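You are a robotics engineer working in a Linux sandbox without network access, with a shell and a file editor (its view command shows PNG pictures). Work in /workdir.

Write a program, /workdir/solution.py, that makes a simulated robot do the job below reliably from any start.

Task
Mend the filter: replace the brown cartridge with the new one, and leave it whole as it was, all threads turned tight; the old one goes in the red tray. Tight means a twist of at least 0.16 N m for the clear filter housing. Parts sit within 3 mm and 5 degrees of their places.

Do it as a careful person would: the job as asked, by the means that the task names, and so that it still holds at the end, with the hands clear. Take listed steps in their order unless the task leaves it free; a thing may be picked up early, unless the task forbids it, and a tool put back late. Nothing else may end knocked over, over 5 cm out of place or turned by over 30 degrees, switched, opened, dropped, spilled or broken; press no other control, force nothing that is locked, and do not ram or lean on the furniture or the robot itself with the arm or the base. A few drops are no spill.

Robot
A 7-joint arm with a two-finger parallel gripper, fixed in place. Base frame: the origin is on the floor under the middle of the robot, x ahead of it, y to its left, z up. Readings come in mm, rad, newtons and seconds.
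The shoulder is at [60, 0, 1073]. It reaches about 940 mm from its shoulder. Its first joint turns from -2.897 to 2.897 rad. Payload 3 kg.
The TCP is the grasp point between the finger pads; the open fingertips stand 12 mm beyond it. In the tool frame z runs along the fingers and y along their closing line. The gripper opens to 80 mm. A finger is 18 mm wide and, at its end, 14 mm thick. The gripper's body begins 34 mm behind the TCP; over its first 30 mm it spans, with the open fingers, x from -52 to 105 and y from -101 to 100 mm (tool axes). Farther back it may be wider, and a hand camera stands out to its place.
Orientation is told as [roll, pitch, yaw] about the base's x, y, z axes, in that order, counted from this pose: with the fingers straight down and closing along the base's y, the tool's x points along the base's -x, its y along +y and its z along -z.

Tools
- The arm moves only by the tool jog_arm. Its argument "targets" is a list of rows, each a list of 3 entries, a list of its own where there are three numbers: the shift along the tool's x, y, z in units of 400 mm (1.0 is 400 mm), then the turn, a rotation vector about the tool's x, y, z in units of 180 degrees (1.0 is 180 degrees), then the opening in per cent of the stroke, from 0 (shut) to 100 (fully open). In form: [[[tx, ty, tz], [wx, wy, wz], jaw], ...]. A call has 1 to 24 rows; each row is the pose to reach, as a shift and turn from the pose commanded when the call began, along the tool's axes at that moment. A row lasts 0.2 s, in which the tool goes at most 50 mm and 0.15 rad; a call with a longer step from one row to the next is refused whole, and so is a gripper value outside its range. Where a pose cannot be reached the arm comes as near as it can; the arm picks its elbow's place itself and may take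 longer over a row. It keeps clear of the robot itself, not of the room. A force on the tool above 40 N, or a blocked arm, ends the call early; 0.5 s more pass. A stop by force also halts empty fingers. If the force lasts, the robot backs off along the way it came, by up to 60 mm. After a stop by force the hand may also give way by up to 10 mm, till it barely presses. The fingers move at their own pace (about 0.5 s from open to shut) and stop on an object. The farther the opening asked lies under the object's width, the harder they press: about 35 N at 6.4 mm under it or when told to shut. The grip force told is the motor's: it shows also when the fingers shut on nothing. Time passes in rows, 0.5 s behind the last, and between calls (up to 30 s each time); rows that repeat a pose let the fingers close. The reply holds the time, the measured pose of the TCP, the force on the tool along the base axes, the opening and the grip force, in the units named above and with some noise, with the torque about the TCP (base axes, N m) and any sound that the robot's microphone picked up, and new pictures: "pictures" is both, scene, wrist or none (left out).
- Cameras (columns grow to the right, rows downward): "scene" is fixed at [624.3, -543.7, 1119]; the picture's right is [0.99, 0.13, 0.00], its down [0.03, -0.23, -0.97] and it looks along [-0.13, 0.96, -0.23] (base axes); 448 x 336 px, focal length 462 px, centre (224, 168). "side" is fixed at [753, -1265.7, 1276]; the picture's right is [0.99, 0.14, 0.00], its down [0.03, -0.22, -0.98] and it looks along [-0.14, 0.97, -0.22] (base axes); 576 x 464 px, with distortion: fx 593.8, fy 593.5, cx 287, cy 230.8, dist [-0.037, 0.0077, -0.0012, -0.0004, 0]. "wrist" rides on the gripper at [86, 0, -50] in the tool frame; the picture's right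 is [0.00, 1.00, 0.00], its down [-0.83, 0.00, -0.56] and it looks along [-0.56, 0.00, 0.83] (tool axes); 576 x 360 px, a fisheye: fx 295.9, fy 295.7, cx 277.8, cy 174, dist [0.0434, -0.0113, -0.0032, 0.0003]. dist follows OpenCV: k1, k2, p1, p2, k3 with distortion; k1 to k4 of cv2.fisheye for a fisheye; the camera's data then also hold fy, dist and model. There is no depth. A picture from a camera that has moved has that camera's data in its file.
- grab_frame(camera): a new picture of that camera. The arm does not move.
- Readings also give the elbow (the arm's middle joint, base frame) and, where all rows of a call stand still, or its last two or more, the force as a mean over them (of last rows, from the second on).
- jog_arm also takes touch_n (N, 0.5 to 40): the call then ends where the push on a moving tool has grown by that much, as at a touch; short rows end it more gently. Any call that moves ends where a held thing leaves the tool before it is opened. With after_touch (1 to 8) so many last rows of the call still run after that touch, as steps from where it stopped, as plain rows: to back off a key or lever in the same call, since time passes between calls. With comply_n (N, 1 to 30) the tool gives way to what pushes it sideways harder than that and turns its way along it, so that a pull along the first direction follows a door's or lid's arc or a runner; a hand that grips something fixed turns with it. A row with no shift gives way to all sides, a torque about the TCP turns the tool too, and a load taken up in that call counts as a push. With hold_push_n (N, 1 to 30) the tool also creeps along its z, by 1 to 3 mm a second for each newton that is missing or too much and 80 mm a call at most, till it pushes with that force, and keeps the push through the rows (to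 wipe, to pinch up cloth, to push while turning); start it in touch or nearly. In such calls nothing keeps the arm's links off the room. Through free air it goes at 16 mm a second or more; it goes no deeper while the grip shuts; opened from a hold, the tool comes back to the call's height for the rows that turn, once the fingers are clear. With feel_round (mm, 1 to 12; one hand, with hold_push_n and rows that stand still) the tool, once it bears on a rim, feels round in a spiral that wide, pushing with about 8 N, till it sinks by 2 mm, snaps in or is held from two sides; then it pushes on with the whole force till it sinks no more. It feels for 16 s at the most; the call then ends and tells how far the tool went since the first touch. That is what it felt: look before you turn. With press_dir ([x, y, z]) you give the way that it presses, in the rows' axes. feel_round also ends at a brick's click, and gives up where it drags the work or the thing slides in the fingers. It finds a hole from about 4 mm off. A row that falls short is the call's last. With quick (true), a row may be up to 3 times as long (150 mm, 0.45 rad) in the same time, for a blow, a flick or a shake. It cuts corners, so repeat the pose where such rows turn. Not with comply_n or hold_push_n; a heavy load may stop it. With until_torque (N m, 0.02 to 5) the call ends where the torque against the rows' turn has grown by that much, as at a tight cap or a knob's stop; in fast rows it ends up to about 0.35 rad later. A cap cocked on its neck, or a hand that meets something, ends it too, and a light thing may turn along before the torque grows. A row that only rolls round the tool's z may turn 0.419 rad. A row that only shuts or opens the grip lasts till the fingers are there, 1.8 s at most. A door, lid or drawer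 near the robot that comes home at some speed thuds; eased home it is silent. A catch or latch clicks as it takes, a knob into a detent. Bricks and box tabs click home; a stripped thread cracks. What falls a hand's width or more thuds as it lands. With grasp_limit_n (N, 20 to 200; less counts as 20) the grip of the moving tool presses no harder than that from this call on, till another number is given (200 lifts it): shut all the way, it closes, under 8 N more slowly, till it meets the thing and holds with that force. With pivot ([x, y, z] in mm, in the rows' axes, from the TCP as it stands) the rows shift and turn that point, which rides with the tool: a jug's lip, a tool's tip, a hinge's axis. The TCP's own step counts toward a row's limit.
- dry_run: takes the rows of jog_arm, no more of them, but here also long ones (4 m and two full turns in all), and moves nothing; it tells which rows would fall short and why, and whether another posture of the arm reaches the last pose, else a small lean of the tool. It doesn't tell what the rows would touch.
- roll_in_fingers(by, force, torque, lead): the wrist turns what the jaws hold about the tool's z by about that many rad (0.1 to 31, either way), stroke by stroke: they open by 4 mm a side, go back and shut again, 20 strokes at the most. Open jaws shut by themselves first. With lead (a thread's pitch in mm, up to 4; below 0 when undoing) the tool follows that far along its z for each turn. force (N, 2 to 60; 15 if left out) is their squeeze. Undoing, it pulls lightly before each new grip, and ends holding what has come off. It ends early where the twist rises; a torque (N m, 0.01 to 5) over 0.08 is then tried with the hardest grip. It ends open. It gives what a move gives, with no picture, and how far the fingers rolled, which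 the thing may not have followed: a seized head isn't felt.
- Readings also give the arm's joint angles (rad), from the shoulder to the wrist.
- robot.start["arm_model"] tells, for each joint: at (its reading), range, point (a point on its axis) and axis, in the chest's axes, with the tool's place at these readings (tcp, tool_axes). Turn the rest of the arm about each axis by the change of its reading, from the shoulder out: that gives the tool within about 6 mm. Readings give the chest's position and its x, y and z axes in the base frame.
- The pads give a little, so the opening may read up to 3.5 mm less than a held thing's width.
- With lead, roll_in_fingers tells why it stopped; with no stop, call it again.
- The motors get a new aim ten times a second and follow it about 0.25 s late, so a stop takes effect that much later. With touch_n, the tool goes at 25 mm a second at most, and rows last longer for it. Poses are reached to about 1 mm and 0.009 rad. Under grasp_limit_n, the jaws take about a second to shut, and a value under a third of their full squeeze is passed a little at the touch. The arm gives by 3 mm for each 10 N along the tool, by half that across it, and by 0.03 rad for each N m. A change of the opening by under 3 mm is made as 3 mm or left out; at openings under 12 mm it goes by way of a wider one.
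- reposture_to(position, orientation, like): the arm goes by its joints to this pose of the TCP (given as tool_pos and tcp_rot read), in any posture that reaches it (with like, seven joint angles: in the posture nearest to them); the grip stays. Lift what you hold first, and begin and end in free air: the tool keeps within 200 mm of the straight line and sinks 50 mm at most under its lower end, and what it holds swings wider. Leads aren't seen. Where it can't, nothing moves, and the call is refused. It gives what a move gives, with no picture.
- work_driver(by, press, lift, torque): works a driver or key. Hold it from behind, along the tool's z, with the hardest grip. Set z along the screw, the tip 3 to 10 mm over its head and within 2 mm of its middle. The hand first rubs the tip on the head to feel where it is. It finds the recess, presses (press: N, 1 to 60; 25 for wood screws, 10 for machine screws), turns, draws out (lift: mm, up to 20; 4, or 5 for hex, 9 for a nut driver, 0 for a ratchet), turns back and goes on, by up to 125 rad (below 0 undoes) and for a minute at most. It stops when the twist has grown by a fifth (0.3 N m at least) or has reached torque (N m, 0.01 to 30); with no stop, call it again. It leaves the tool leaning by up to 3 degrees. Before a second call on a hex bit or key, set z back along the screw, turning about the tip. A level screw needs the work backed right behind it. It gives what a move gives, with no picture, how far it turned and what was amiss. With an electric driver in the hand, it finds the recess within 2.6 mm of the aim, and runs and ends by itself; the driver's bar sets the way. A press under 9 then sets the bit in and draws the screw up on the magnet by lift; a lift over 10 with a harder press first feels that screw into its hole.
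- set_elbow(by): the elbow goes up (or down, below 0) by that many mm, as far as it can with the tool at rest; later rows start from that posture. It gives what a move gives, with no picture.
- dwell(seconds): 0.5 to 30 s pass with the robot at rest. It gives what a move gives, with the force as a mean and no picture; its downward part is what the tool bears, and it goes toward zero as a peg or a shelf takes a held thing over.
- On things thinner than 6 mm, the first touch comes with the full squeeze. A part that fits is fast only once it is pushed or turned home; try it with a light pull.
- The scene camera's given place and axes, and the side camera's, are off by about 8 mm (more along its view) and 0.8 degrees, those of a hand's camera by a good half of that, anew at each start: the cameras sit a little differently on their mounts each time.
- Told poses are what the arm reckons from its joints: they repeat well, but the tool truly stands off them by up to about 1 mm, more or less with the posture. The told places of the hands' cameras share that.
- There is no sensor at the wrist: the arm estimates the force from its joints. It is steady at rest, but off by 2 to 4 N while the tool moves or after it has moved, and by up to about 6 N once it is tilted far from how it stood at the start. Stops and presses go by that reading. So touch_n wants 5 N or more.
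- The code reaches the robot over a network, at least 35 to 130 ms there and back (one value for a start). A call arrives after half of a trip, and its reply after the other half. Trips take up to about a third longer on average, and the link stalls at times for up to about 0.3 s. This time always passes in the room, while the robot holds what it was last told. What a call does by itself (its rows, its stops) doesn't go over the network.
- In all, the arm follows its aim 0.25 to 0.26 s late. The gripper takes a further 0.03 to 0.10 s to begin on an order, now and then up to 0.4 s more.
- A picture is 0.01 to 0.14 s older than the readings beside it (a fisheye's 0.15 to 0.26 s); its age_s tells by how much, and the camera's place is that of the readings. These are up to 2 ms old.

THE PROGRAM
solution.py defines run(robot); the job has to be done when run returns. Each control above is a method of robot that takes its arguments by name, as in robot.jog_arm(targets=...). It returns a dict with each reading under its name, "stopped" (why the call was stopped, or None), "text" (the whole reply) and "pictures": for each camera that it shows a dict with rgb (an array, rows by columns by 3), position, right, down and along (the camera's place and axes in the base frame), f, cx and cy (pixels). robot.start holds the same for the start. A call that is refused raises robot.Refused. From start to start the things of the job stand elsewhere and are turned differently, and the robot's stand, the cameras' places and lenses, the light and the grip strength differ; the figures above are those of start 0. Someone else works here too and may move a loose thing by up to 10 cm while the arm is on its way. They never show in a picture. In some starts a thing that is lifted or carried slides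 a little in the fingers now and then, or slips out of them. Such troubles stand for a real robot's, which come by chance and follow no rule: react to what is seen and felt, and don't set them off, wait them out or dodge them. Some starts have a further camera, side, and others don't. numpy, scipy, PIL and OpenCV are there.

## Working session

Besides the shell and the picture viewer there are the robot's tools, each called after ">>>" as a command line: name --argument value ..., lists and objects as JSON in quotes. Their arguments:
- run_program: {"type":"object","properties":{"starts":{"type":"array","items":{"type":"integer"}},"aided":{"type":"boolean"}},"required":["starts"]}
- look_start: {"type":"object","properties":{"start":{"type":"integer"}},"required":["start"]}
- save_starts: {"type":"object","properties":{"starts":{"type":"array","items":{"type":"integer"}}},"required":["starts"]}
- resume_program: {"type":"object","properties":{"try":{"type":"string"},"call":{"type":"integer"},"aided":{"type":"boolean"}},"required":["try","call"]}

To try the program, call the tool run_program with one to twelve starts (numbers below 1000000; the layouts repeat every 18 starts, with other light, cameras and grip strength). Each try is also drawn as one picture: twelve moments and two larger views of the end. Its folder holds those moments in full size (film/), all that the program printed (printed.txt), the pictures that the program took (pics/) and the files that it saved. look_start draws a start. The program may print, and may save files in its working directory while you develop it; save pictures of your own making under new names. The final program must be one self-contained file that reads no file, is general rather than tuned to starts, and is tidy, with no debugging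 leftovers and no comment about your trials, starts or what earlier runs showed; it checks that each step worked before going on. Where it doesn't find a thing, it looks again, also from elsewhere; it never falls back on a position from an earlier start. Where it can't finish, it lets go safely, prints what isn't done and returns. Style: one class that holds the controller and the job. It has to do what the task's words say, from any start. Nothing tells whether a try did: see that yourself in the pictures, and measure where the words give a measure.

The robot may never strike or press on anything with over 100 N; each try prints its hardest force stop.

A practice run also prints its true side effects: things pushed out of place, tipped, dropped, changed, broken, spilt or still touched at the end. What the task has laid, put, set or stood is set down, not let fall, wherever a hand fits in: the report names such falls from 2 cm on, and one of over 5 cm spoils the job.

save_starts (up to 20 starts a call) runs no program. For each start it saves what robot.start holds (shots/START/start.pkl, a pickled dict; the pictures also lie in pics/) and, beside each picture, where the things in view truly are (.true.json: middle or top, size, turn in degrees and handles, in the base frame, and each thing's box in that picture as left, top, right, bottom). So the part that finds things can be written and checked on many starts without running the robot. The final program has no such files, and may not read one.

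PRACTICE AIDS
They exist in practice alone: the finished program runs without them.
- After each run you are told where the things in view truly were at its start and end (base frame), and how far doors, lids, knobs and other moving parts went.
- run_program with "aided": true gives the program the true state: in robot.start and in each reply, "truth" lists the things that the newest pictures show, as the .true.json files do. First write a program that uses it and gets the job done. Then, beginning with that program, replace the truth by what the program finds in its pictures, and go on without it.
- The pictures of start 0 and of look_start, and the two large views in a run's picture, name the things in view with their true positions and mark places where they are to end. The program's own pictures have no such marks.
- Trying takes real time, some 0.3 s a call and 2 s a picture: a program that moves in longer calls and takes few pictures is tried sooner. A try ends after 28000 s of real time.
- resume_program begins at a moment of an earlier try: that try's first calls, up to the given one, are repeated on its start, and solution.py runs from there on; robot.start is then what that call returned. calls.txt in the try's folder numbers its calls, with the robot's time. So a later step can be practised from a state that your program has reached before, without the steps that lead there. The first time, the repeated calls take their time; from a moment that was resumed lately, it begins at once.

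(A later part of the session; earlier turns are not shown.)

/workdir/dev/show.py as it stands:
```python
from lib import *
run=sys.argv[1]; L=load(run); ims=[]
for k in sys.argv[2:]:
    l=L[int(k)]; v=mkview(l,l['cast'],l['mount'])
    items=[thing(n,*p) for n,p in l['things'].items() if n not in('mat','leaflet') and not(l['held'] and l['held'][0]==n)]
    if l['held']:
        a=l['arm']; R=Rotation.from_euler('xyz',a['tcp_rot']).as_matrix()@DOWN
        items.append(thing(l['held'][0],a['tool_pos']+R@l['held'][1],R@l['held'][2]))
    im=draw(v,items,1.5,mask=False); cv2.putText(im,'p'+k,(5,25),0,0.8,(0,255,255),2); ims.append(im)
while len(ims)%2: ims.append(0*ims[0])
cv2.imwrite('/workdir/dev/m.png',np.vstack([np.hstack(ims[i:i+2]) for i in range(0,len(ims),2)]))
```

>>> run_program --starts '[17,110,111,112,113,114,115,116,117,118,119,120]' --aided true

```text
start 17: the program ran to its end; ended at 370 s after 216 calls; force stops 0; side effects: none; picture: runs/025_start17/film.png
truly, at the start (base frame, mm): new cartridge middle [547.0, 690.0, 789.0], turned -65.0 degrees; clear filter housing middle [612.0, 506.0, 830.0], turned -45.0 degrees; brown cartridge middle [612.0, 506.0, 823.0], turned -45.0 degrees; red tray top [757.0, 368.0, 742.0], turned -45.0 degrees
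truly, at the end (base frame, mm): new cartridge middle [640.0, 679.0, 750.0], turned 132.0 degrees; clear filter housing middle [406.0, 536.0, 799.0], turned 22.0 degrees; brown cartridge middle [757.0, 365.0, 793.0], turned 54.0 degrees; red tray top [757.0, 368.0, 742.0], turned -45.0 degrees; filter foot middle [623.0, 500.0, 771.0], turned -44.0 degrees; blue filter mat middle [615.0, 509.0, 734.0], turned -45.0 degrees
FAULT ('old', 9)
DROP brown cartridge [ 24.84 -24.15  82.52]
Setback: the brown cartridge slipped out of the fingers.
Setback: the hand met something on its way to the brown cartridge.
Setback: the new cartridge slipped out of the fingers.
Setback: the new cartridge lies where the hand can't take it.
Setback: the new cartridge lies where the hand can't take it.
Setback: the new cartridge lies where the hand can't take it.
Setback: the new cartridge lies where the hand can't take it.
Setback: the new cartridge lies where the hand can't take it.
Setback: the new cartridge lies where the hand can't take it.
Not done: fit the new cartridge; screw the housing on tight.
END t=370 calls=216 pics=45 cpu=36

start 110: the program ran to its end; ended at 493 s after 283 calls; force stops 0; side effects: tap filter foot was pushed out of place; picture: runs/025_start110/film.png
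truly, at the start (base frame, mm): new cartridge middle [470.0, 681.0, 789.0], turned -107.0 degrees; clear filter housing middle [576.0, 470.0, 830.0], turned -45.0 degrees; brown cartridge middle [576.0, 470.0, 823.0], turned -45.0 degrees; red tray top [721.0, 332.0, 742.0], turned -45.0 degrees; filter foot middle [588.0, 464.0, 771.0], turned -45.0 degrees; blue filter mat middle [580.0, 474.0, 734.0], turned -45.0 degrees
truly, at the end (base frame, mm): new cartridge middle [570.0, 425.0, 823.0], turned -125.0 degrees; clear filter housing middle [571.0, 426.0, 829.0], turned 33.0 degrees; brown cartridge middle [726.0, 327.0, 762.0], turned -179.0 degrees; red tray top [724.0, 329.0, 742.0], turned -45.0 degrees; filter foot middle [573.0, 412.0, 771.0], turned -100.0 degrees; blue filter mat middle [579.0, 474.0, 734.0], turned -45.0 degrees
FAULT ('old', 8)
DROP brown cartridge [ 17.19 -16.17  81.88]
Setback: the brown cartridge slipped out of the fingers.
Setback: nothing bears the brown cartridge where it should rest.
Setback: nothing bears the brown cartridge where it should rest.
The filter is mended.
END t=493 calls=283 pics=40 cpu=21

start 111: the program ran to its end; ended at 342 s after 210 calls; force stops 0; side effects: none; picture: runs/025_start111/film.png
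truly, at the start (base frame, mm): new cartridge middle [504.0, 514.0, 789.0], turned 59.0 degrees; clear filter housing middle [612.0, 435.0, 830.0], turned -45.0 degrees; brown cartridge middle [612.0, 435.0, 823.0], turned -45.0 degrees; red tray top [757.0, 297.0, 742.0], turned -45.0 degrees
truly, at the end (base frame, mm): new cartridge middle [612.0, 435.0, 823.0], turned -25.0 degrees; clear filter housing middle [631.0, 699.0, 759.0], turned 46.0 degrees; brown cartridge middle [755.0, 296.0, 793.0], turned -46.0 degrees; red tray top [757.0, 297.0, 742.0], turned -45.0 degrees; filter foot middle [624.0, 429.0, 771.0], turned -45.0 degrees; blue filter mat middle [615.0, 439.0, 734.0], turned -45.0 degrees
FAULT ('housing off', 25)
DROP housing [-63.97  52.67 129.84]
Setback: the housing slipped out of the fingers.
Setback: the housing lies where the hand can't take it.
Setback: the housing lies where the hand can't take it.
Setback: the housing lies where the hand can't take it.
Setback: the housing lies where the hand can't take it.
Setback: the housing lies where the hand can't take it.
Setback: the housing lies where the hand can't take it.
Setback: the housing lies where the hand can't take it.
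Not done: screw the housing on tight.
END t=342 calls=210 pics=44 cpu=31

start 112: the program ran to its end; ended at 408 s after 241 calls; force stops 0; side effects: none; picture: runs/025_start112/film.png
truly, at the start (base frame, mm): new cartridge middle [383.0, 599.0, 789.0], turned 90.0 degrees; clear filter housing middle [470.0, 435.0, 830.0], turned -45.0 degrees; brown cartridge middle [470.0, 435.0, 823.0], turned -45.0 degrees; red tray top [615.0, 297.0, 742.0], turned -45.0 degrees
truly, at the end (base frame, mm): new cartridge middle [470.0, 434.0, 823.0], turned 89.0 degrees; clear filter housing middle [469.0, 434.0, 830.0], turned -8.0 degrees; brown cartridge middle [615.0, 296.0, 793.0], turned -56.0 degrees; red tray top [615.0, 297.0, 742.0], turned -45.0 degrees; filter foot middle [482.0, 428.0, 771.0], turned -45.0 degrees; blue filter mat middle [474.0, 438.0, 734.0], turned -45.0 degrees
FAULT ('old', 21)
DROP brown cartridge [ 67.22 -66.92  57.95]
Setback: the brown cartridge slipped out of the fingers.
The filter is mended.
END t=407 calls=241 pics=33 cpu=17

start 113: the program ran to its end; ended at 469 s after 257 calls; force stops 0; side effects: tap filter housing on the floor; picture: runs/025_start113/film.png
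truly, at the start (base frame, mm): new cartridge middle [381.0, 586.0, 789.0], turned -99.0 degrees; clear filter housing middle [541.0, 435.0, 830.0], turned -45.0 degrees; brown cartridge middle [541.0, 435.0, 823.0], turned -45.0 degrees; red tray top [686.0, 297.0, 742.0], turned -45.0 degrees
truly, at the end (base frame, mm): new cartridge middle [541.0, 434.0, 823.0], turned -103.0 degrees; clear filter housing middle [46.0, 437.0, 29.0], turned 94.0 degrees; brown cartridge middle [685.0, 295.0, 793.0], turned -48.0 degrees; red tray top [686.0, 297.0, 742.0], turned -45.0 degrees; red tray middle [686.0, 297.0, 753.0], turned -45.0 degrees
truly, parts that move: pizza box lid flap turns from 90 (shut) to 0 (open) degrees: 0 at the start, 0 to 0 on the way, 0 at the end
FAULT ('housing on', 9)
DROP housing [-117.3     1.94   24.17]
Setback: the housing slipped out of the fingers.
Setback: the housing is not where it was.
Setback: the housing is not where it was.
Setback: the housing lies where the hand can't take it.
Setback: the fingers missed the housing.
Setback: the housing is not where it was.
Setback: the housing is not where it was.
Not done: screw the housing on tight.
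END t=469 calls=257 pics=56 cpu=82

start 114: the program ran to its end; ended at 459 s after 271 calls; force stops 0; side effects: none; picture: runs/025_start114/film.png
truly, at the start (base frame, mm): new cartridge middle [240.0, 521.0, 750.0], turned -45.0 degrees; clear filter housing middle [470.0, 506.0, 830.0], turned -45.0 degrees; brown cartridge middle [470.0, 506.0, 823.0], turned -45.0 degrees; red tray top [615.0, 368.0, 742.0], turned -45.0 degrees; filter foot middle [482.0, 500.0, 771.0], turned -45.0 degrees; red tray middle [615.0, 368.0, 753.0], turned -45.0 degrees; blue filter mat middle [474.0, 509.0, 734.0], turned -45.0 degrees
truly, at the end (base frame, mm): new cartridge middle [468.0, 506.0, 823.0], turned -124.0 degrees; clear filter housing middle [468.0, 506.0, 830.0], turned 20.0 degrees; brown cartridge middle [614.0, 367.0, 793.0], turned -48.0 degrees; red tray top [615.0, 368.0, 742.0], turned -45.0 degrees; filter foot middle [480.0, 500.0, 771.0], turned -46.0 degrees; blue filter mat middle [473.0, 509.0, 734.0], turned -45.0 degrees
FAULT ('new', 9)
DROP new cartridge [-114.39  102.37   31.55]
Setback: the new cartridge slipped out of the fingers.
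The filter is mended.
END t=459 calls=271 pics=38 cpu=22

start 115: the program ran to its end; ended at 396 s after 246 calls; force stops 0; side effects: none; picture: runs/025_start115/film.png
truly, at the start (base frame, mm): new cartridge middle [284.0, 556.0, 789.0], turned 140.0 degrees; clear filter housing middle [470.0, 435.0, 830.0], turned -45.0 degrees; brown cartridge middle [470.0, 435.0, 823.0], turned -45.0 degrees; red tray top [615.0, 297.0, 742.0], turned -45.0 degrees; red tray middle [615.0, 297.0, 753.0], turned -45.0 degrees
truly, at the end (base frame, mm): new cartridge middle [470.0, 436.0, 823.0], turned 144.0 degrees; clear filter housing middle [470.0, 436.0, 830.0], turned 19.0 degrees; brown cartridge middle [615.0, 298.0, 793.0], turned -49.0 degrees; red tray top [615.0, 297.0, 742.0], turned -45.0 degrees; filter foot middle [482.0, 430.0, 771.0], turned -46.0 degrees; blue filter mat middle [474.0, 439.0, 734.0], turned -45.0 degrees
FAULT ('new', 16)
DROP new cartridge [-129.89   85.92   57.87]
Setback: the new cartridge slipped out of the fingers.
The filter is mended.
END t=396 calls=246 pics=34 cpu=20

start 116: the program ran to its end; ended at 401 s after 237 calls; force stops 0; side effects: none; picture: runs/025_start116/film.png
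truly, at the start (base frame, mm): new cartridge middle [514.0, 674.0, 789.0], turned 144.0 degrees; clear filter housing middle [612.0, 506.0, 830.0], turned -45.0 degrees; brown cartridge middle [612.0, 506.0, 823.0], turned -45.0 degrees; red tray top [757.0, 368.0, 742.0], turned -45.0 degrees
truly, at the end (base frame, mm): new cartridge middle [613.0, 505.0, 823.0], turned 147.0 degrees; clear filter housing middle [613.0, 506.0, 830.0], turned 24.0 degrees; brown cartridge middle [757.0, 368.0, 793.0], turned -60.0 degrees; red tray top [757.0, 368.0, 742.0], turned -45.0 degrees; filter foot middle [625.0, 500.0, 771.0], turned -45.0 degrees; blue filter mat middle [616.0, 509.0, 734.0], turned -45.0 degrees
FAULT ('new', 13)
DROP new cartridge [-80.34 139.97  55.86]
Setback: the new cartridge slipped out of the fingers.
The filter is mended.
END t=401 calls=237 pics=34 cpu=21

start 117: the program ran to its end; ended at 497 s after 291 calls; force stops 0; side effects: none; picture: runs/025_start117/film.png
truly, at the start (base frame, mm): new cartridge middle [514.0, 671.0, 750.0], turned -45.0 degrees; clear filter housing middle [506.0, 470.0, 830.0], turned -45.0 degrees; brown cartridge middle [506.0, 470.0, 823.0], turned -45.0 degrees; red tray top [651.0, 332.0, 742.0], turned -45.0 degrees; filter foot middle [518.0, 464.0, 771.0], turned -45.0 degrees; blue filter mat middle [509.0, 474.0, 734.0], turned -45.0 degrees; red tray middle [651.0, 332.0, 753.0], turned -45.0 degrees
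truly, at the end (base frame, mm): new cartridge middle [505.0, 472.0, 823.0], turned -69.0 degrees; clear filter housing middle [506.0, 471.0, 830.0], turned 5.0 degrees; brown cartridge middle [651.0, 333.0, 793.0], turned -48.0 degrees; red tray top [651.0, 333.0, 742.0], turned -45.0 degrees; filter foot middle [518.0, 465.0, 771.0], turned -46.0 degrees; blue filter mat middle [509.0, 474.0, 734.0], turned -45.0 degrees
FAULT ('new', 18)
DROP new cartridge [-54.09  89.54  41.1 ]
Setback: the new cartridge slipped out of the fingers.
The filter is mended.
END t=497 calls=291 pics=42 cpu=25

start 118: the program ran to its end; ended at 845 s after 466 calls; force stops 0; side effects: tap filter housing was dropped, not set down; picture: runs/025_start118/film.png
truly, at the start (base frame, mm): new cartridge middle [288.0, 578.0, 789.0], turned -26.0 degrees; clear filter housing middle [470.0, 506.0, 830.0], turned -45.0 degrees; brown cartridge middle [470.0, 506.0, 823.0], turned -45.0 degrees; red tray top [615.0, 368.0, 742.0], turned -45.0 degrees; filter foot middle [482.0, 500.0, 771.0], turned -45.0 degrees; red tray middle [615.0, 368.0, 753.0], turned -45.0 degrees; blue filter mat middle [474.0, 509.0, 734.0], turned -45.0 degrees
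truly, at the end (base frame, mm): new cartridge middle [472.0, 508.0, 823.0], turned -31.0 degrees; clear filter housing middle [472.0, 508.0, 830.0], turned 1.0 degrees; brown cartridge middle [617.0, 368.0, 793.0], turned -48.0 degrees; red tray top [616.0, 368.0, 742.0], turned -45.0 degrees; filter foot middle [484.0, 502.0, 771.0], turned -46.0 degrees; blue filter mat middle [475.0, 510.0, 734.0], turned -45.0 degrees
truly, parts that move: pizza box lid turns from 90 (shut) to 0 (open) degrees: 0 at the start, 0 to 0 on the way, 0 at the end; pizza box lid flap turns from 90 (shut) to 0 (open) degrees: 0 at the start, 0 to 0 on the way, 0 at the end
FAULT ('housing off', 27)
DROP housing [-38.88  72.    96.34]
Setback: the housing slipped out of the fingers.
Setback: the housing is not where it was.
Setback: the housing is not where it was.
Setback: the housing does not go down into its place.
Setback: the housing does not go down into its place.
Setback: the housing does not go down into its place.
The filter is mended.
END t=845 calls=466 pics=80 cpu=51

start 119: the program ran to its end; ended at 486 s after 282 calls; force stops 0; side effects: none; picture: runs/025_start119/film.png
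truly, at the start (base frame, mm): new cartridge middle [421.0, 614.0, 789.0], turned -158.0 degrees; clear filter housing middle [506.0, 541.0, 830.0], turned -45.0 degrees; brown cartridge middle [506.0, 541.0, 823.0], turned -45.0 degrees; red tray top [651.0, 403.0, 742.0], turned -45.0 degrees; filter foot middle [518.0, 535.0, 771.0], turned -45.0 degrees; red tray middle [651.0, 403.0, 753.0], turned -45.0 degrees; blue filter mat middle [509.0, 544.0, 734.0], turned -45.0 degrees
truly, at the end (base frame, mm): new cartridge middle [504.0, 541.0, 823.0], turned -167.0 degrees; clear filter housing middle [504.0, 540.0, 830.0], turned 46.0 degrees; brown cartridge middle [650.0, 404.0, 793.0], turned -47.0 degrees; red tray top [650.0, 403.0, 742.0], turned -45.0 degrees; filter foot middle [517.0, 534.0, 771.0], turned -45.0 degrees; blue filter mat middle [509.0, 544.0, 734.0], turned -45.0 degrees
FAULT ('housing on', 26)
DROP housing [ 165.68 -214.85   77.18]
Setback: the housing slipped out of the fingers.
Setback: the housing is not where it was.
The filter is mended.
END t=486 calls=282 pics=43 cpu=27

start 120: the program ran to its end; ended at 472 s after 274 calls; force stops 0; side effects: none; picture: runs/025_start120/film.png
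truly, at the start (base frame, mm): new cartridge middle [386.0, 653.0, 789.0], turned 16.0 degrees; clear filter housing middle [576.0, 541.0, 830.0], turned -45.0 degrees; brown cartridge middle [576.0, 541.0, 823.0], turned -45.0 degrees; red tray top [721.0, 403.0, 742.0], turned -45.0 degrees
truly, at the end (base frame, mm): new cartridge middle [575.0, 543.0, 823.0], turned -7.0 degrees; clear filter housing middle [576.0, 544.0, 830.0], turned -110.0 degrees; brown cartridge middle [721.0, 403.0, 793.0], turned -46.0 degrees; red tray top [722.0, 404.0, 742.0], turned -45.0 degrees; filter foot middle [587.0, 537.0, 771.0], turned -50.0 degrees; blue filter mat middle [581.0, 545.0, 734.0], turned -45.0 degrees
FAULT ('housing off', 6)
DROP housing [  0.42  -0.11 116.54]
Setback: the housing slipped out of the fingers.
Setback: the housing slipped out of the fingers.
The filter is mended.
END t=472 calls=274 pics=38 cpu=32
```

```bash
cd /workdir && for s in 17 110; do echo "== $s"; grep -v "^  #" runs/025_start$s/trace.txt | cut -c1-190 | sed -n '/DROP/,$p' | head -62; done
```

```text
== 17
!! DROP brown cartridge [ 24.84 -24.15  82.52]
!! Setback: the brown cartridge slipped out of the fingers.
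> review cpu 13
   note True p15 foot [609.78 505.26 765.14] [0. 0. 1.] 0.77 true [623.0, 500.0, 771.0] tilt 0 yaw -44.0
   note True p15 tray [754.87 366.61 768.31] [0.71 0.7  0.  ] 0.88 true [756.0, 368.0, 753.0] tilt 0 yaw -45.0
   note True p15 housing [404.85 536.54 799.62] [0. 0. 1.] 0.73 true [406.0, 536.0, 799.0] tilt 0 yaw 22.0
   note True p15 new cartridge [546.65 690.66 789.09] [0. 0. 1.] 0.82 true [547.0, 690.0, 789.0] tilt 0 yaw -65.0
> locate brown cartridge cpu 14
   note True p15 brown cartridge [677.31 427.1  763.84] [-0.67  0.74  0.05] 0.63 true [674.0, 419.0, 785.0] tilt 85 yaw 31.0
> bin_old cpu 15
> approach brown cartridge -0.84 -0.3 cpu 15
   note True p16 brown cartridge [676.18 422.59 765.16] [-0.65  0.76  0.05] 0.82 true [674.0, 419.0, 785.0] tilt 85 yaw 31.0
!! Setback: the hand met something on its way to the brown cartridge.
> review cpu 15
   note True p19 foot [609.84 505.37 765.2 ] [0. 0. 1.] 0.81 true [623.0, 500.0, 771.0] tilt 0 yaw -44.0
   note True p19 tray [754.57 366.73 768.39] [0.71 0.7  0.  ] 0.95 true [757.0, 368.0, 753.0] tilt 0 yaw -45.0
   note True p19 housing [405.06 536.64 799.7 ] [0. 0. 1.] 0.65 true [406.0, 536.0, 799.0] tilt 0 yaw 22.0
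   note True p19 new cartridge [546.71 690.8  788.88] [0. 0. 1.] 0.82 true [547.0, 690.0, 789.0] tilt 0 yaw -65.0
   note True p19 brown cartridge [674.43 419.45 783.15] [-0.61  0.78 -0.11] 0.79 true [675.0, 419.0, 785.0] tilt 85 yaw 31.0
> bin_old cpu 16
> approach brown cartridge 2.23 0.45 cpu 16
   note True p20 brown cartridge [672.14 423.21 782.43] [-0.6   0.8  -0.04] 0.82 true [675.0, 419.0, 785.0] tilt 85 yaw 31.0
   note True p21 brown cartridge [673.1  422.24 784.06] [-0.6   0.79 -0.1 ] 0.99 true [675.0, 419.0, 785.0] tilt 85 yaw 31.0
> carry tray cpu 16
   held p22 brown cartridge [ 22.41  -0.03 -10.36] [-0.85 -0.01  0.52] -> [ 22.41  -0.03 -10.36] [-0.85 -0.01  0.52] [754.77 367.4  846.21] true [755.0, 367.0, 849.0] tilt 1 yaw 54.0
   note True p22 tray [756.46 365.07 768.42] [0.68 0.73 0.  ] 0.63 true [757.0, 368.0, 753.0] tilt 0 yaw -45.0
   lowered -3.6
   note True p23 brown cartridge [756.09 365.71 794.03] [ 0.  0. -1.] 0.94 true [757.0, 365.0, 793.0] tilt 0 yaw 54.0
> fit_part new cartridge cpu 17
> approach new cartridge 0.96 0.45 cpu 17
   note True p24 new cartridge [547.87 691.08 788.74] [0. 0. 1.] 0.94 true [547.0, 690.0, 789.0] tilt 0 yaw -65.0
   note True p25 new cartridge [545.32 688.63 788.56] [0. 0. 1.] 0.93 true [547.0, 690.0, 789.0] tilt 0 yaw -65.0
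> carry foot cpu 17
!! Setback: the new cartridge slipped out of the fingers.
> review cpu 17
   note True p28 foot [609.67 505.13 765.18] [0. 0. 1.] 0.79 true [623.0, 500.0, 771.0] tilt 0 yaw -44.0
   note True p28 tray [755.22 366.1  768.44] [0.71 0.71 0.  ] 0.97 true [757.0, 368.0, 753.0] tilt 0 yaw -45.0
   note True p28 housing [404.83 536.39 799.75] [0. 0. 1.] 0.73 true [406.0, 536.0, 799.0] tilt 0 yaw 22.0
> locate new cartridge cpu 17
   note True p28 new cartridge [638.62 678.52 749.96] [0.74 0.67 0.02] 0.79 true [640.0, 679.0, 750.0] tilt 90 yaw 132.0
   note True p28 brown cartridge [755.09 364.2  793.99] [ 0.  0. -1.] 0.72 true [757.0, 365.0, 793.0] tilt 0 yaw 54.0
> tell_ends new cartridge cpu 22
   note True p29 new cartridge [638.53 678.09 748.57] [ 0.75  0.67 -0.01] 0.79 true [640.0, 679.0, 750.0] tilt 90 yaw 132.0
   ends new cartridge [638.53 678.09 748.57] [ 0.75  0.67 -0.01] 0.79 true [640.0, 679.0, 750.0] tilt 90 yaw 132.0
> fit_part new cartridge cpu 22
> stand_up new cartridge cpu 22
!! Setback: the new cartridge lies where the hand can't take it.
> review cpu 24
   note True p32 foot [609.69 505.32 765.18] [0. 0. 1.] 0.79 true [623.0, 500.0, 771.0] tilt 0 yaw -44.0
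   note True p32 tray [755.05 366.98 768.46] [0.7  0.71 0.  ] 0.95 true [757.0, 368.0, 753.0] tilt 0 yaw -45.0
   note True p32 housing [405.09 536.34 799.87] [0. 0. 1.] 0.64 true [406.0, 536.0, 799.0] tilt 0 yaw 22.0
   note True p32 new cartridge [638.48 678.19 750.04] [0.75 0.66 0.  ] 0.75 true [640.0, 679.0, 750.0] tilt 90 yaw 132.0
   note True p32 brown cartridge [754.95 364.28 793.93] [ 0.  0. -1.] 0.72 true [757.0, 365.0, 793.0] tilt 0 yaw 54.0
> fit_part new cartridge cpu 24
> stand_up new cartridge cpu 24
!! Setback: the new cartridge lies where the hand can't take it.
> review cpu 26
   note True p35 foot [609.65 505.44 765.18] [0. 0. 1.] 0.80 true [623.0, 500.0, 771.0] tilt 0 yaw -44.0
   note True p35 tray [755.23 366.36 768.39] [0.71 0.71 0.  ] 0.96 true [757.0, 368.0, 753.0] tilt 0 yaw -45.0
   note True p35 housing [404.63 536.43 799.82] [0. 0. 1.] 0.77 true [406.0, 536.0, 799.0] tilt 0 yaw 22.0
   note True p35 new cartridge [638.45 678.82 750.05] [0.75 0.67 0.01] 0.75 true [640.0, 679.0, 750.0] tilt 90 yaw 132.0
   note True p35 brown cartridge [755.47 364.13 793.86] [ 0.  0. -1.] 0.75 true [757.0, 365.0, 793.0] tilt 0 yaw 54.0
== 110
!! DROP brown cartridge [ 17.19 -16.17  81.88]
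!! Setback: the brown cartridge slipped out of the fingers.
> review cpu 12
   note True p15 foot [575.24 471.23 765.2 ] [0. 0. 1.] 0.83 true [588.0, 465.0, 771.0] tilt 0 yaw -45.0
   note True p15 tray [722.8  328.79 768.27] [0.7  0.71 0.  ] 0.91 true [725.0, 329.0, 753.0] tilt 0 yaw -45.0
   note True p15 housing [449.63 553.91 807.71] [0. 0. 1.] 0.81 true [451.0, 553.0, 807.0] tilt 0 yaw 34.0
   note True p15 new cartridge [469.7  683.1  789.59] [0. 0. 1.] 0.85 true [470.0, 681.0, 789.0] tilt 0 yaw -106.0
> locate brown cartridge cpu 13
   note True p15 brown cartridge [670.26 446.93 764.61] [-0.65  0.75  0.14] 0.88 true [668.0, 444.0, 769.0] tilt 104 yaw -122.0
> bin_old cpu 14
> approach brown cartridge -0.86 -0.45 cpu 14
   note True p16 brown cartridge [667.94 445.5  769.84] [-0.67  0.7   0.23] 0.99 true [668.0, 444.0, 769.0] tilt 104 yaw -122.0
   note True p17 brown cartridge [668.17 445.22 772.31] [-0.66  0.72  0.23] 0.97 true [668.0, 444.0, 769.0] tilt 104 yaw -122.0
> carry tray cpu 14
   held p18 brown cartridge [-47.55   1.77  -7.1 ] [ 0.98 -0.03  0.22] -> [-52.11   1.55  -0.37] [ 0.9  -0.03  0.43] [717.53 331.42 794.96] true [717.0, 331.0, 801.0] tilt 59 yaw 48.0
   note True p18 tray [723.14 329.2  768.28] [0.71 0.71 0.  ] 1.00 true [724.0, 329.0, 753.0] tilt 0 yaw -45.0
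!! Setback: nothing bears the brown cartridge where it should rest.
> free_hand cpu 15
> carry cpu 16
   held p19 brown cartridge [-52.11   1.55  -0.37] [ 0.9  -0.03  0.43] -> [-52.11   1.55  -0.37] [ 0.9  -0.03  0.43] [735.61 139.02 775.15] true [734.0, 139.0, 782.0] tilt 90 yaw 91.0
!! Setback: nothing bears the brown cartridge where it should rest.
> free_hand cpu 16
> review cpu 16
   note True p22 foot [570.27 426.29 764.7 ] [0. 0. 1.] 0.68 true [573.0, 412.0, 771.0] tilt 0 yaw -99.0
   note True p22 tray [723.1  328.26 768.33] [0.7  0.71 0.  ] 0.94 true [725.0, 329.0, 753.0] tilt 0 yaw -45.0
   note True p22 housing [449.73 553.91 807.61] [0. 0. 1.] 0.81 true [450.0, 553.0, 807.0] tilt 0 yaw 34.0
   note True p22 new cartridge [469.85 683.01 789.37] [0. 0. 1.] 0.86 true [470.0, 681.0, 789.0] tilt 0 yaw -107.0
> locate brown cartridge cpu 17
   note True p22 brown cartridge [734.5  146.91 750.2 ] [1.   0.01 0.01] 0.69 true [735.0, 146.0, 750.0] tilt 90 yaw 91.0
> bin_old cpu 18
> approach brown cartridge 0.01 0.0 cpu 18
   note True p23 brown cartridge [734.23 147.44 752.19] [1.   0.02 0.  ] 0.79 true [735.0, 146.0, 750.0] tilt 90 yaw 91.0
   note True p24 brown cartridge [734.   147.45 752.32] [1.   0.02 0.01] 0.97 true [735.0, 146.0, 750.0] tilt 90 yaw 91.0
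> carry tray cpu 18
   held p25 brown cartridge [51.88  0.39  3.67] [-1.    0.   -0.01] -> [51.88  0.39  3.67] [-1.    0.   -0.01] [722.63 327.89 814.42] true [724.0, 328.0, 812.0] tilt 90 yaw -180.0
   note True p25 tray [723.78 326.53 768.33] [0.7  0.71 0.  ] 0.97 true [725.0, 329.0, 753.0] tilt 0 yaw -45.0
   lowered 1.3
   note True p26 brown cartridge [725.26 328.61 764.06] [-0.01  1.    0.01] 0.89 true [726.0, 327.0, 762.0] tilt 90 yaw -179.0
> fit_part new cartridge cpu 19
> approach new cartridge 4.28 -0.15 cpu 19
   note True p27 new cartridge [469.31 681.18 789.52] [0. 0. 1.] 0.74 true [470.0, 681.0, 789.0] tilt 0 yaw -107.0
   note True p28 new cartridge [468.75 681.2  789.54] [0. 0. 1.] 0.90 true [470.0, 681.0, 789.0] tilt 0 yaw -107.0
> carry foot cpu 19
   held p29 new cartridge [-12.2   -0.01  81.24] [ 0.15 -0.   -0.99] -> [-12.2   -0.01  81.24] [ 0.15 -0.   -0.99] [569.85 426.65 869.44] true [570.0, 426.0, 869.0] tilt 1 yaw -125.0
   note True p29 foot [570.07 426.01 764.67] [0. 0. 1.] 0.96 true [573.0, 412.0, 771.0] tilt 0 yaw -99.0
   lowered 0.7
   note True p30 new cartridge [569.78 425.41 823.21] [0. 0. 1.] 0.74 true [571.0, 425.0, 823.0] tilt 0 yaw -125.0
> fit_part housing cpu 19
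> approach housing 0.96 0.0 cpu 19
   note True p31 housing [449.63 553.36 807.62] [0. 0. 1.] 0.80 true [450.0, 553.0, 807.0] tilt 0 yaw 34.0
   note True p32 housing [449.74 553.79 807.26] [0. 0. 1.] 0.86 true [450.0, 553.0, 807.0] tilt 0 yaw 34.0
> carry foot cpu 20
   held p33 housing [ -0.68  -0.69 125.93] [ 0.    0.01 -1.  ] -> [ -0.68  -0.69 125.93] [ 0.    0.01 -1.  ] [569.59 426.38 969.37] true [570.0, 425.0, 970.0] tilt 1 yaw 33.0
   note True p33 foot [570.05 426.52 764.54] [0. 0. 1.] 0.80 true [573.0, 412.0, 771.0] tilt 0 yaw -99.0
   lowered -0.0
   note True p34 housing [570.13 426.66 838.17] [0. 0. 1.] 0.85 true [571.0, 426.0, 838.0] tilt 0 yaw 33.0
> screw_housing_on cpu 20
> approach housing 3.7 0.0 cpu 20
   note True p35 housing [570.36 426.48 838.01] [0. 0. 1.] 0.80 true [571.0, 426.0, 838.0] tilt 0 yaw 33.0
   note True p36 housing [570.1  426.38 837.97] [0. 0. 1.] 0.88 true [571.0, 426.0, 838.0] tilt 0 yaw 33.0
   top 899.2 seen 898.5435852869398
> review cpu 20
```

View /workdir/runs/025_start110/film.png

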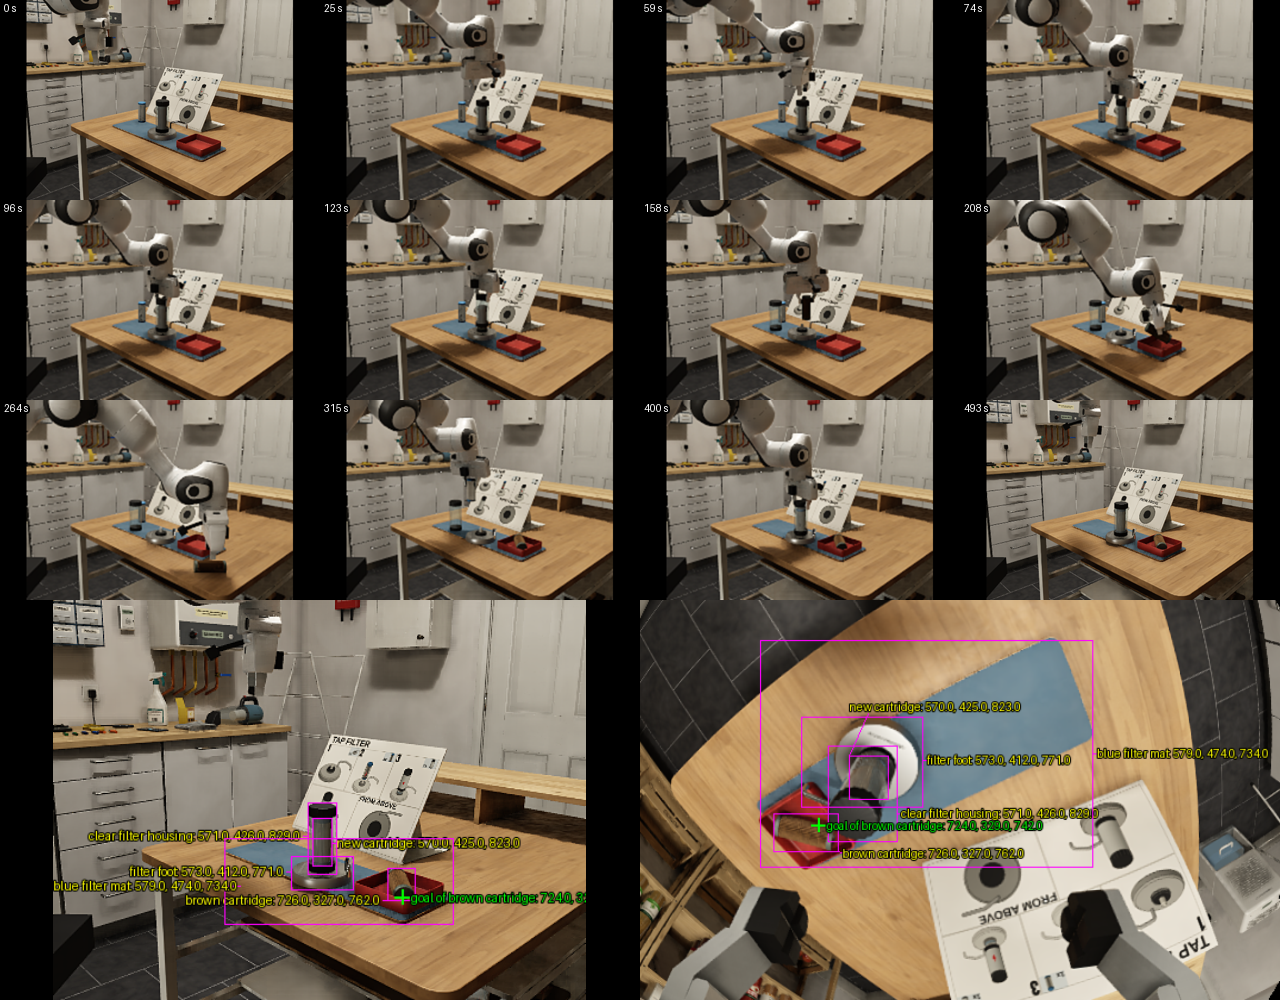

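```bash
cd /workdir && sed -n '/approach brown cartridge -0.86/,/> review/p' runs/025_start110/trace.txt | cut -c1-200 | head -40; for s in 17 120; do grep -B6 "slipped out" runs/025_start$s/trace.txt | tail -7 | cut -c1-220; done; cd dev; python3 show.py 025_start110 16 17 18 19
```

```text
> approach brown cartridge -0.86 -0.45 cpu 14
  #100 t182.6 n22  [680.3, 435.3, 850.3] [0.005, 0.454, -0.854] F [1.7, -0.7, 0.8] Tz 0.12 w 63.9 q7 1.17  
  #101 t183.6 n2  [680.6, 435.2, 819.9] [0.003, 0.454, -0.854] F [1.9, 1.1, 0.3] Tz 0.24 w 63.9 q7 1.16  
  #102 t184.4 n1  [680.7, 435.2, 820.1] [0.003, 0.454, -0.854] F [1.9, 1.0, 0.2] Tz 0.22 w 63.9 q7 1.16  
  #103 pic 16
   note True p16 brown cartridge [667.94 445.5  769.84] [-0.67  0.7   0.23] 0.99 true [668.0, 444.0, 769.0] tilt 104 yaw -122.0
  #104 t185.6 n2  [670.7, 443.0, 811.7] [-0.002, 0.447, -0.857] F [0.6, -2.0, 0.0] Tz 0.15 w 63.9 q7 1.17  
  #105 t188.0 n9 {'touch_n': 9} [670.5, 443.0, 771.9] [-0.002, 0.447, -0.857] F [0.4, 0.0, -0.1] Tz 0.12 w 63.9 q7 1.15  
  #106 t188.8 n1  [670.4, 442.9, 771.8] [-0.002, 0.447, -0.857] F [0.4, 0.0, -0.1] Tz 0.12 w 63.9 q7 1.15  
  #107 pic 17
   note True p17 brown cartridge [668.17 445.22 772.31] [-0.66  0.72  0.23] 0.97 true [668.0, 444.0, 769.0] tilt 104 yaw -122.0
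  #108 t190.0 n2 {'touch_n': 9} [670.4, 442.8, 774.1] [-0.003, 0.447, -0.857] F [-0.1, -1.3, -0.4] Tz 0.16 w 63.9 q7 1.15  
  #109 t196.0 n3  [670.9, 442.0, 774.9] [-0.005, 0.45, -0.861] F [2.7, 0.0, -2.2] Tz 0.12 w 43.6 q7 1.16  
> carry tray cpu 14
  #110 t201.1 n22  [660.7, 397.1, 830.6] [0.005, 0.386, 0.169] F [8.4, 0.3, -1.2] Tz -0.07 w 37.4 q7 0.36  
  #111 t206.0 n22  [711.9, 346.1, 822.3] [-0.002, 0.255, 2.639] F [3.7, 3.2, 1.0] Tz 0.0 w 37.4 q7 -1.75  
  #112 t208.2 n8  [718.3, 331.3, 817.7] [-0.002, 0.218, -3.138] F [1.7, 2.9, -0.2] Tz 0.11 w 37.4 q7 -2.29  
  #113 t209.0 n1  [718.3, 331.3, 817.3] [0.0, 0.218, -3.138] F [1.7, 2.8, -0.2] Tz 0.12 w 37.4 q7 -2.29  
  #114 pic 18
   held p18 brown cartridge [-47.55   1.77  -7.1 ] [ 0.98 -0.03  0.22] -> [-52.11   1.55  -0.37] [ 0.9  -0.03  0.43] [717.53 331.42 794.96] true [717.0, 331.0, 801.0] tilt 59 yaw 48.0
   note True p18 tray [723.14 329.2  768.28] [0.71 0.71 0.  ] 1.00 true [724.0, 329.0, 753.0] tilt 0 yaw -45.0
  #115 t210.6 n3  [718.3, 331.1, 835.8] [-0.004, 0.447, -3.135] F [3.5, 2.3, 0.1] Tz -0.03 w 37.4 q7 -2.02  
  #116 t213.6 n12 {'touch_n': 7} [718.5, 331.1, 793.0] [-0.004, 0.445, -3.135] F [2.8, 1.9, 1.0] Tz 0.04 w 37.4 q7 -1.97  
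  #117 t217.0 n14 {'touch_n': 6} [718.1, 331.0, 776.6] [0.005, 0.445, -3.131] F [4.0, 2.0, 2.8] Tz -0.05 w 37.4 q7 -1.95  
!! Setback: nothing bears the brown cartridge where it should rest.
> free_hand cpu 15
> carry cpu 16
  #118 t223.0 n22  [725.8, 217.5, 839.5] [0.005, 0.442, -3.131] F [3.9, 2.0, 0.4] Tz -0.02 w 37.4 q7 -2.14  
  #119 t227.4 n19  [731.4, 138.8, 797.1] [-0.003, 0.442, -3.135] F [4.8, 2.5, 0.9] Tz 0.05 w 37.4 q7 -2.18  
  #120 t228.2 n1  [731.4, 138.8, 797.1] [-0.003, 0.442, -3.135] F [4.9, 2.7, 1.2] Tz 0.05 w 37.4 q7 -2.18  
  #121 pic 19
   held p19 brown cartridge [-52.11   1.55  -0.37] [ 0.9  -0.03  0.43] -> [-52.11   1.55  -0.37] [ 0.9  -0.03  0.43] [735.61 139.02 775.15] true [734.0, 139.0, 782.0] tilt 90 yaw 91.0
  #122 t229.5 n2  [731.1, 138.6, 797.8] [-0.003, 0.442, -3.135] F [5.1, 2.0, -0.1] Tz 0.05 w 37.4 q7 -2.18  
  #123 t231.3 n6 {'touch_n': 7} [731.3, 138.3, 780.4] [-0.002, 0.442, -3.135] F [3.1, 2.0, 1.3] Tz 0.02 w 37.4 q7 -2.15  
  #124 t234.7 n14 {'touch_n': 6} [732.0, 139.6, 764.9] [0.007, 0.443, -3.13] F [1.3, 0.6, 2.8] Tz 0.09 w 37.4 q7 -2.13  
!! Setback: nothing bears the brown cartridge where it should rest.
> free_hand cpu 16
  #125 t235.8 n10 {'touch_n': 6} [732.0, 139.8, 764.9] [0.007, 0.441, -3.131] F [3.0, 2.4, -0.2] Tz 0.01 w 37.4 q7 -2.14 stopped in row 2: the force on the tool changed by as much a 
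  #126 t237.2 n3  [731.8, 138.6, 764.9] [0.007, 0.441, -3.131] F [3.7, 2.4, -0.3] Tz -0.06 w 64.3 q7 -2.14  
> review cpu 16
  #147 pic 25
   note True p25 new cartridge [545.32 688.63 788.56] [0. 0. 1.] 0.93 true [547.0, 690.0, 789.0] tilt 0 yaw -65.0
  #148 t264.7 n2 {'touch_n': 9} [544.9, 688.8, 820.0] [0.004, -0.454, 0.957] F [-1.1, 1.9, -0.5] Tz -0.11 w 64.0 q7 -0.02  
  #149 t266.6 n3  [545.2, 688.6, 820.2] [0.004, -0.448, 0.956] F [-0.9, 0.8, -0.9] Tz -0.01 w 38.6 q7 -0.05  
> carry foot cpu 17
  #150 t268.1 n22  [546.1, 684.8, 852.0] [-0.003, -0.449, 0.96] F [0.9, -1.3, -2.7] Tz 0.11 w 0.0 q7 -0.05 stopped in row 5: the held thing left the tool; the commande 
!! Setback: the new cartridge slipped out of the fingers.
  #88 t165.2 n3  [573.9, 540.7, 895.0] [-0.002, -0.002, -0.185] F [-0.5, 0.4, 2.3] Tz -0.16 w 57.0 q7 0.89  
  #89 t166.6 n12 {'touch_n': 7} [574.0, 540.8, 894.8] [0.0, -0.002, -0.185] F [-2.1, -1.3, 6.1] Tz -0.06 w 57.0 q7 0.90 stopped in row 4: the force on the tool changed by as much a 
  #90 t170.2 n15  [574.2, 540.2, 898.1] [0.0, 0.002, -2.472] F [-0.4, 0.6, -0.9] Tz -0.03 w 57.0 q7 -2.82  
  #91 t173.2 n12 {'touch_n': 7} [574.0, 540.2, 913.6] [-0.002, 0.002, -2.472] F [1.1, 0.0, -0.4] Tz 0.02 w 57.0 q7 -2.82  
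> carry cpu 20
  #92 t176.3 n22  [558.6, 538.4, 1026.3] [-0.002, 0.0, -2.506] F [-0.9, -0.6, 0.5] Tz 0.03 w 0.0 q7 -2.80 stopped in row 13: the held thing left the tool; the command thud
!! Setback: the housing slipped out of the fingers.
```

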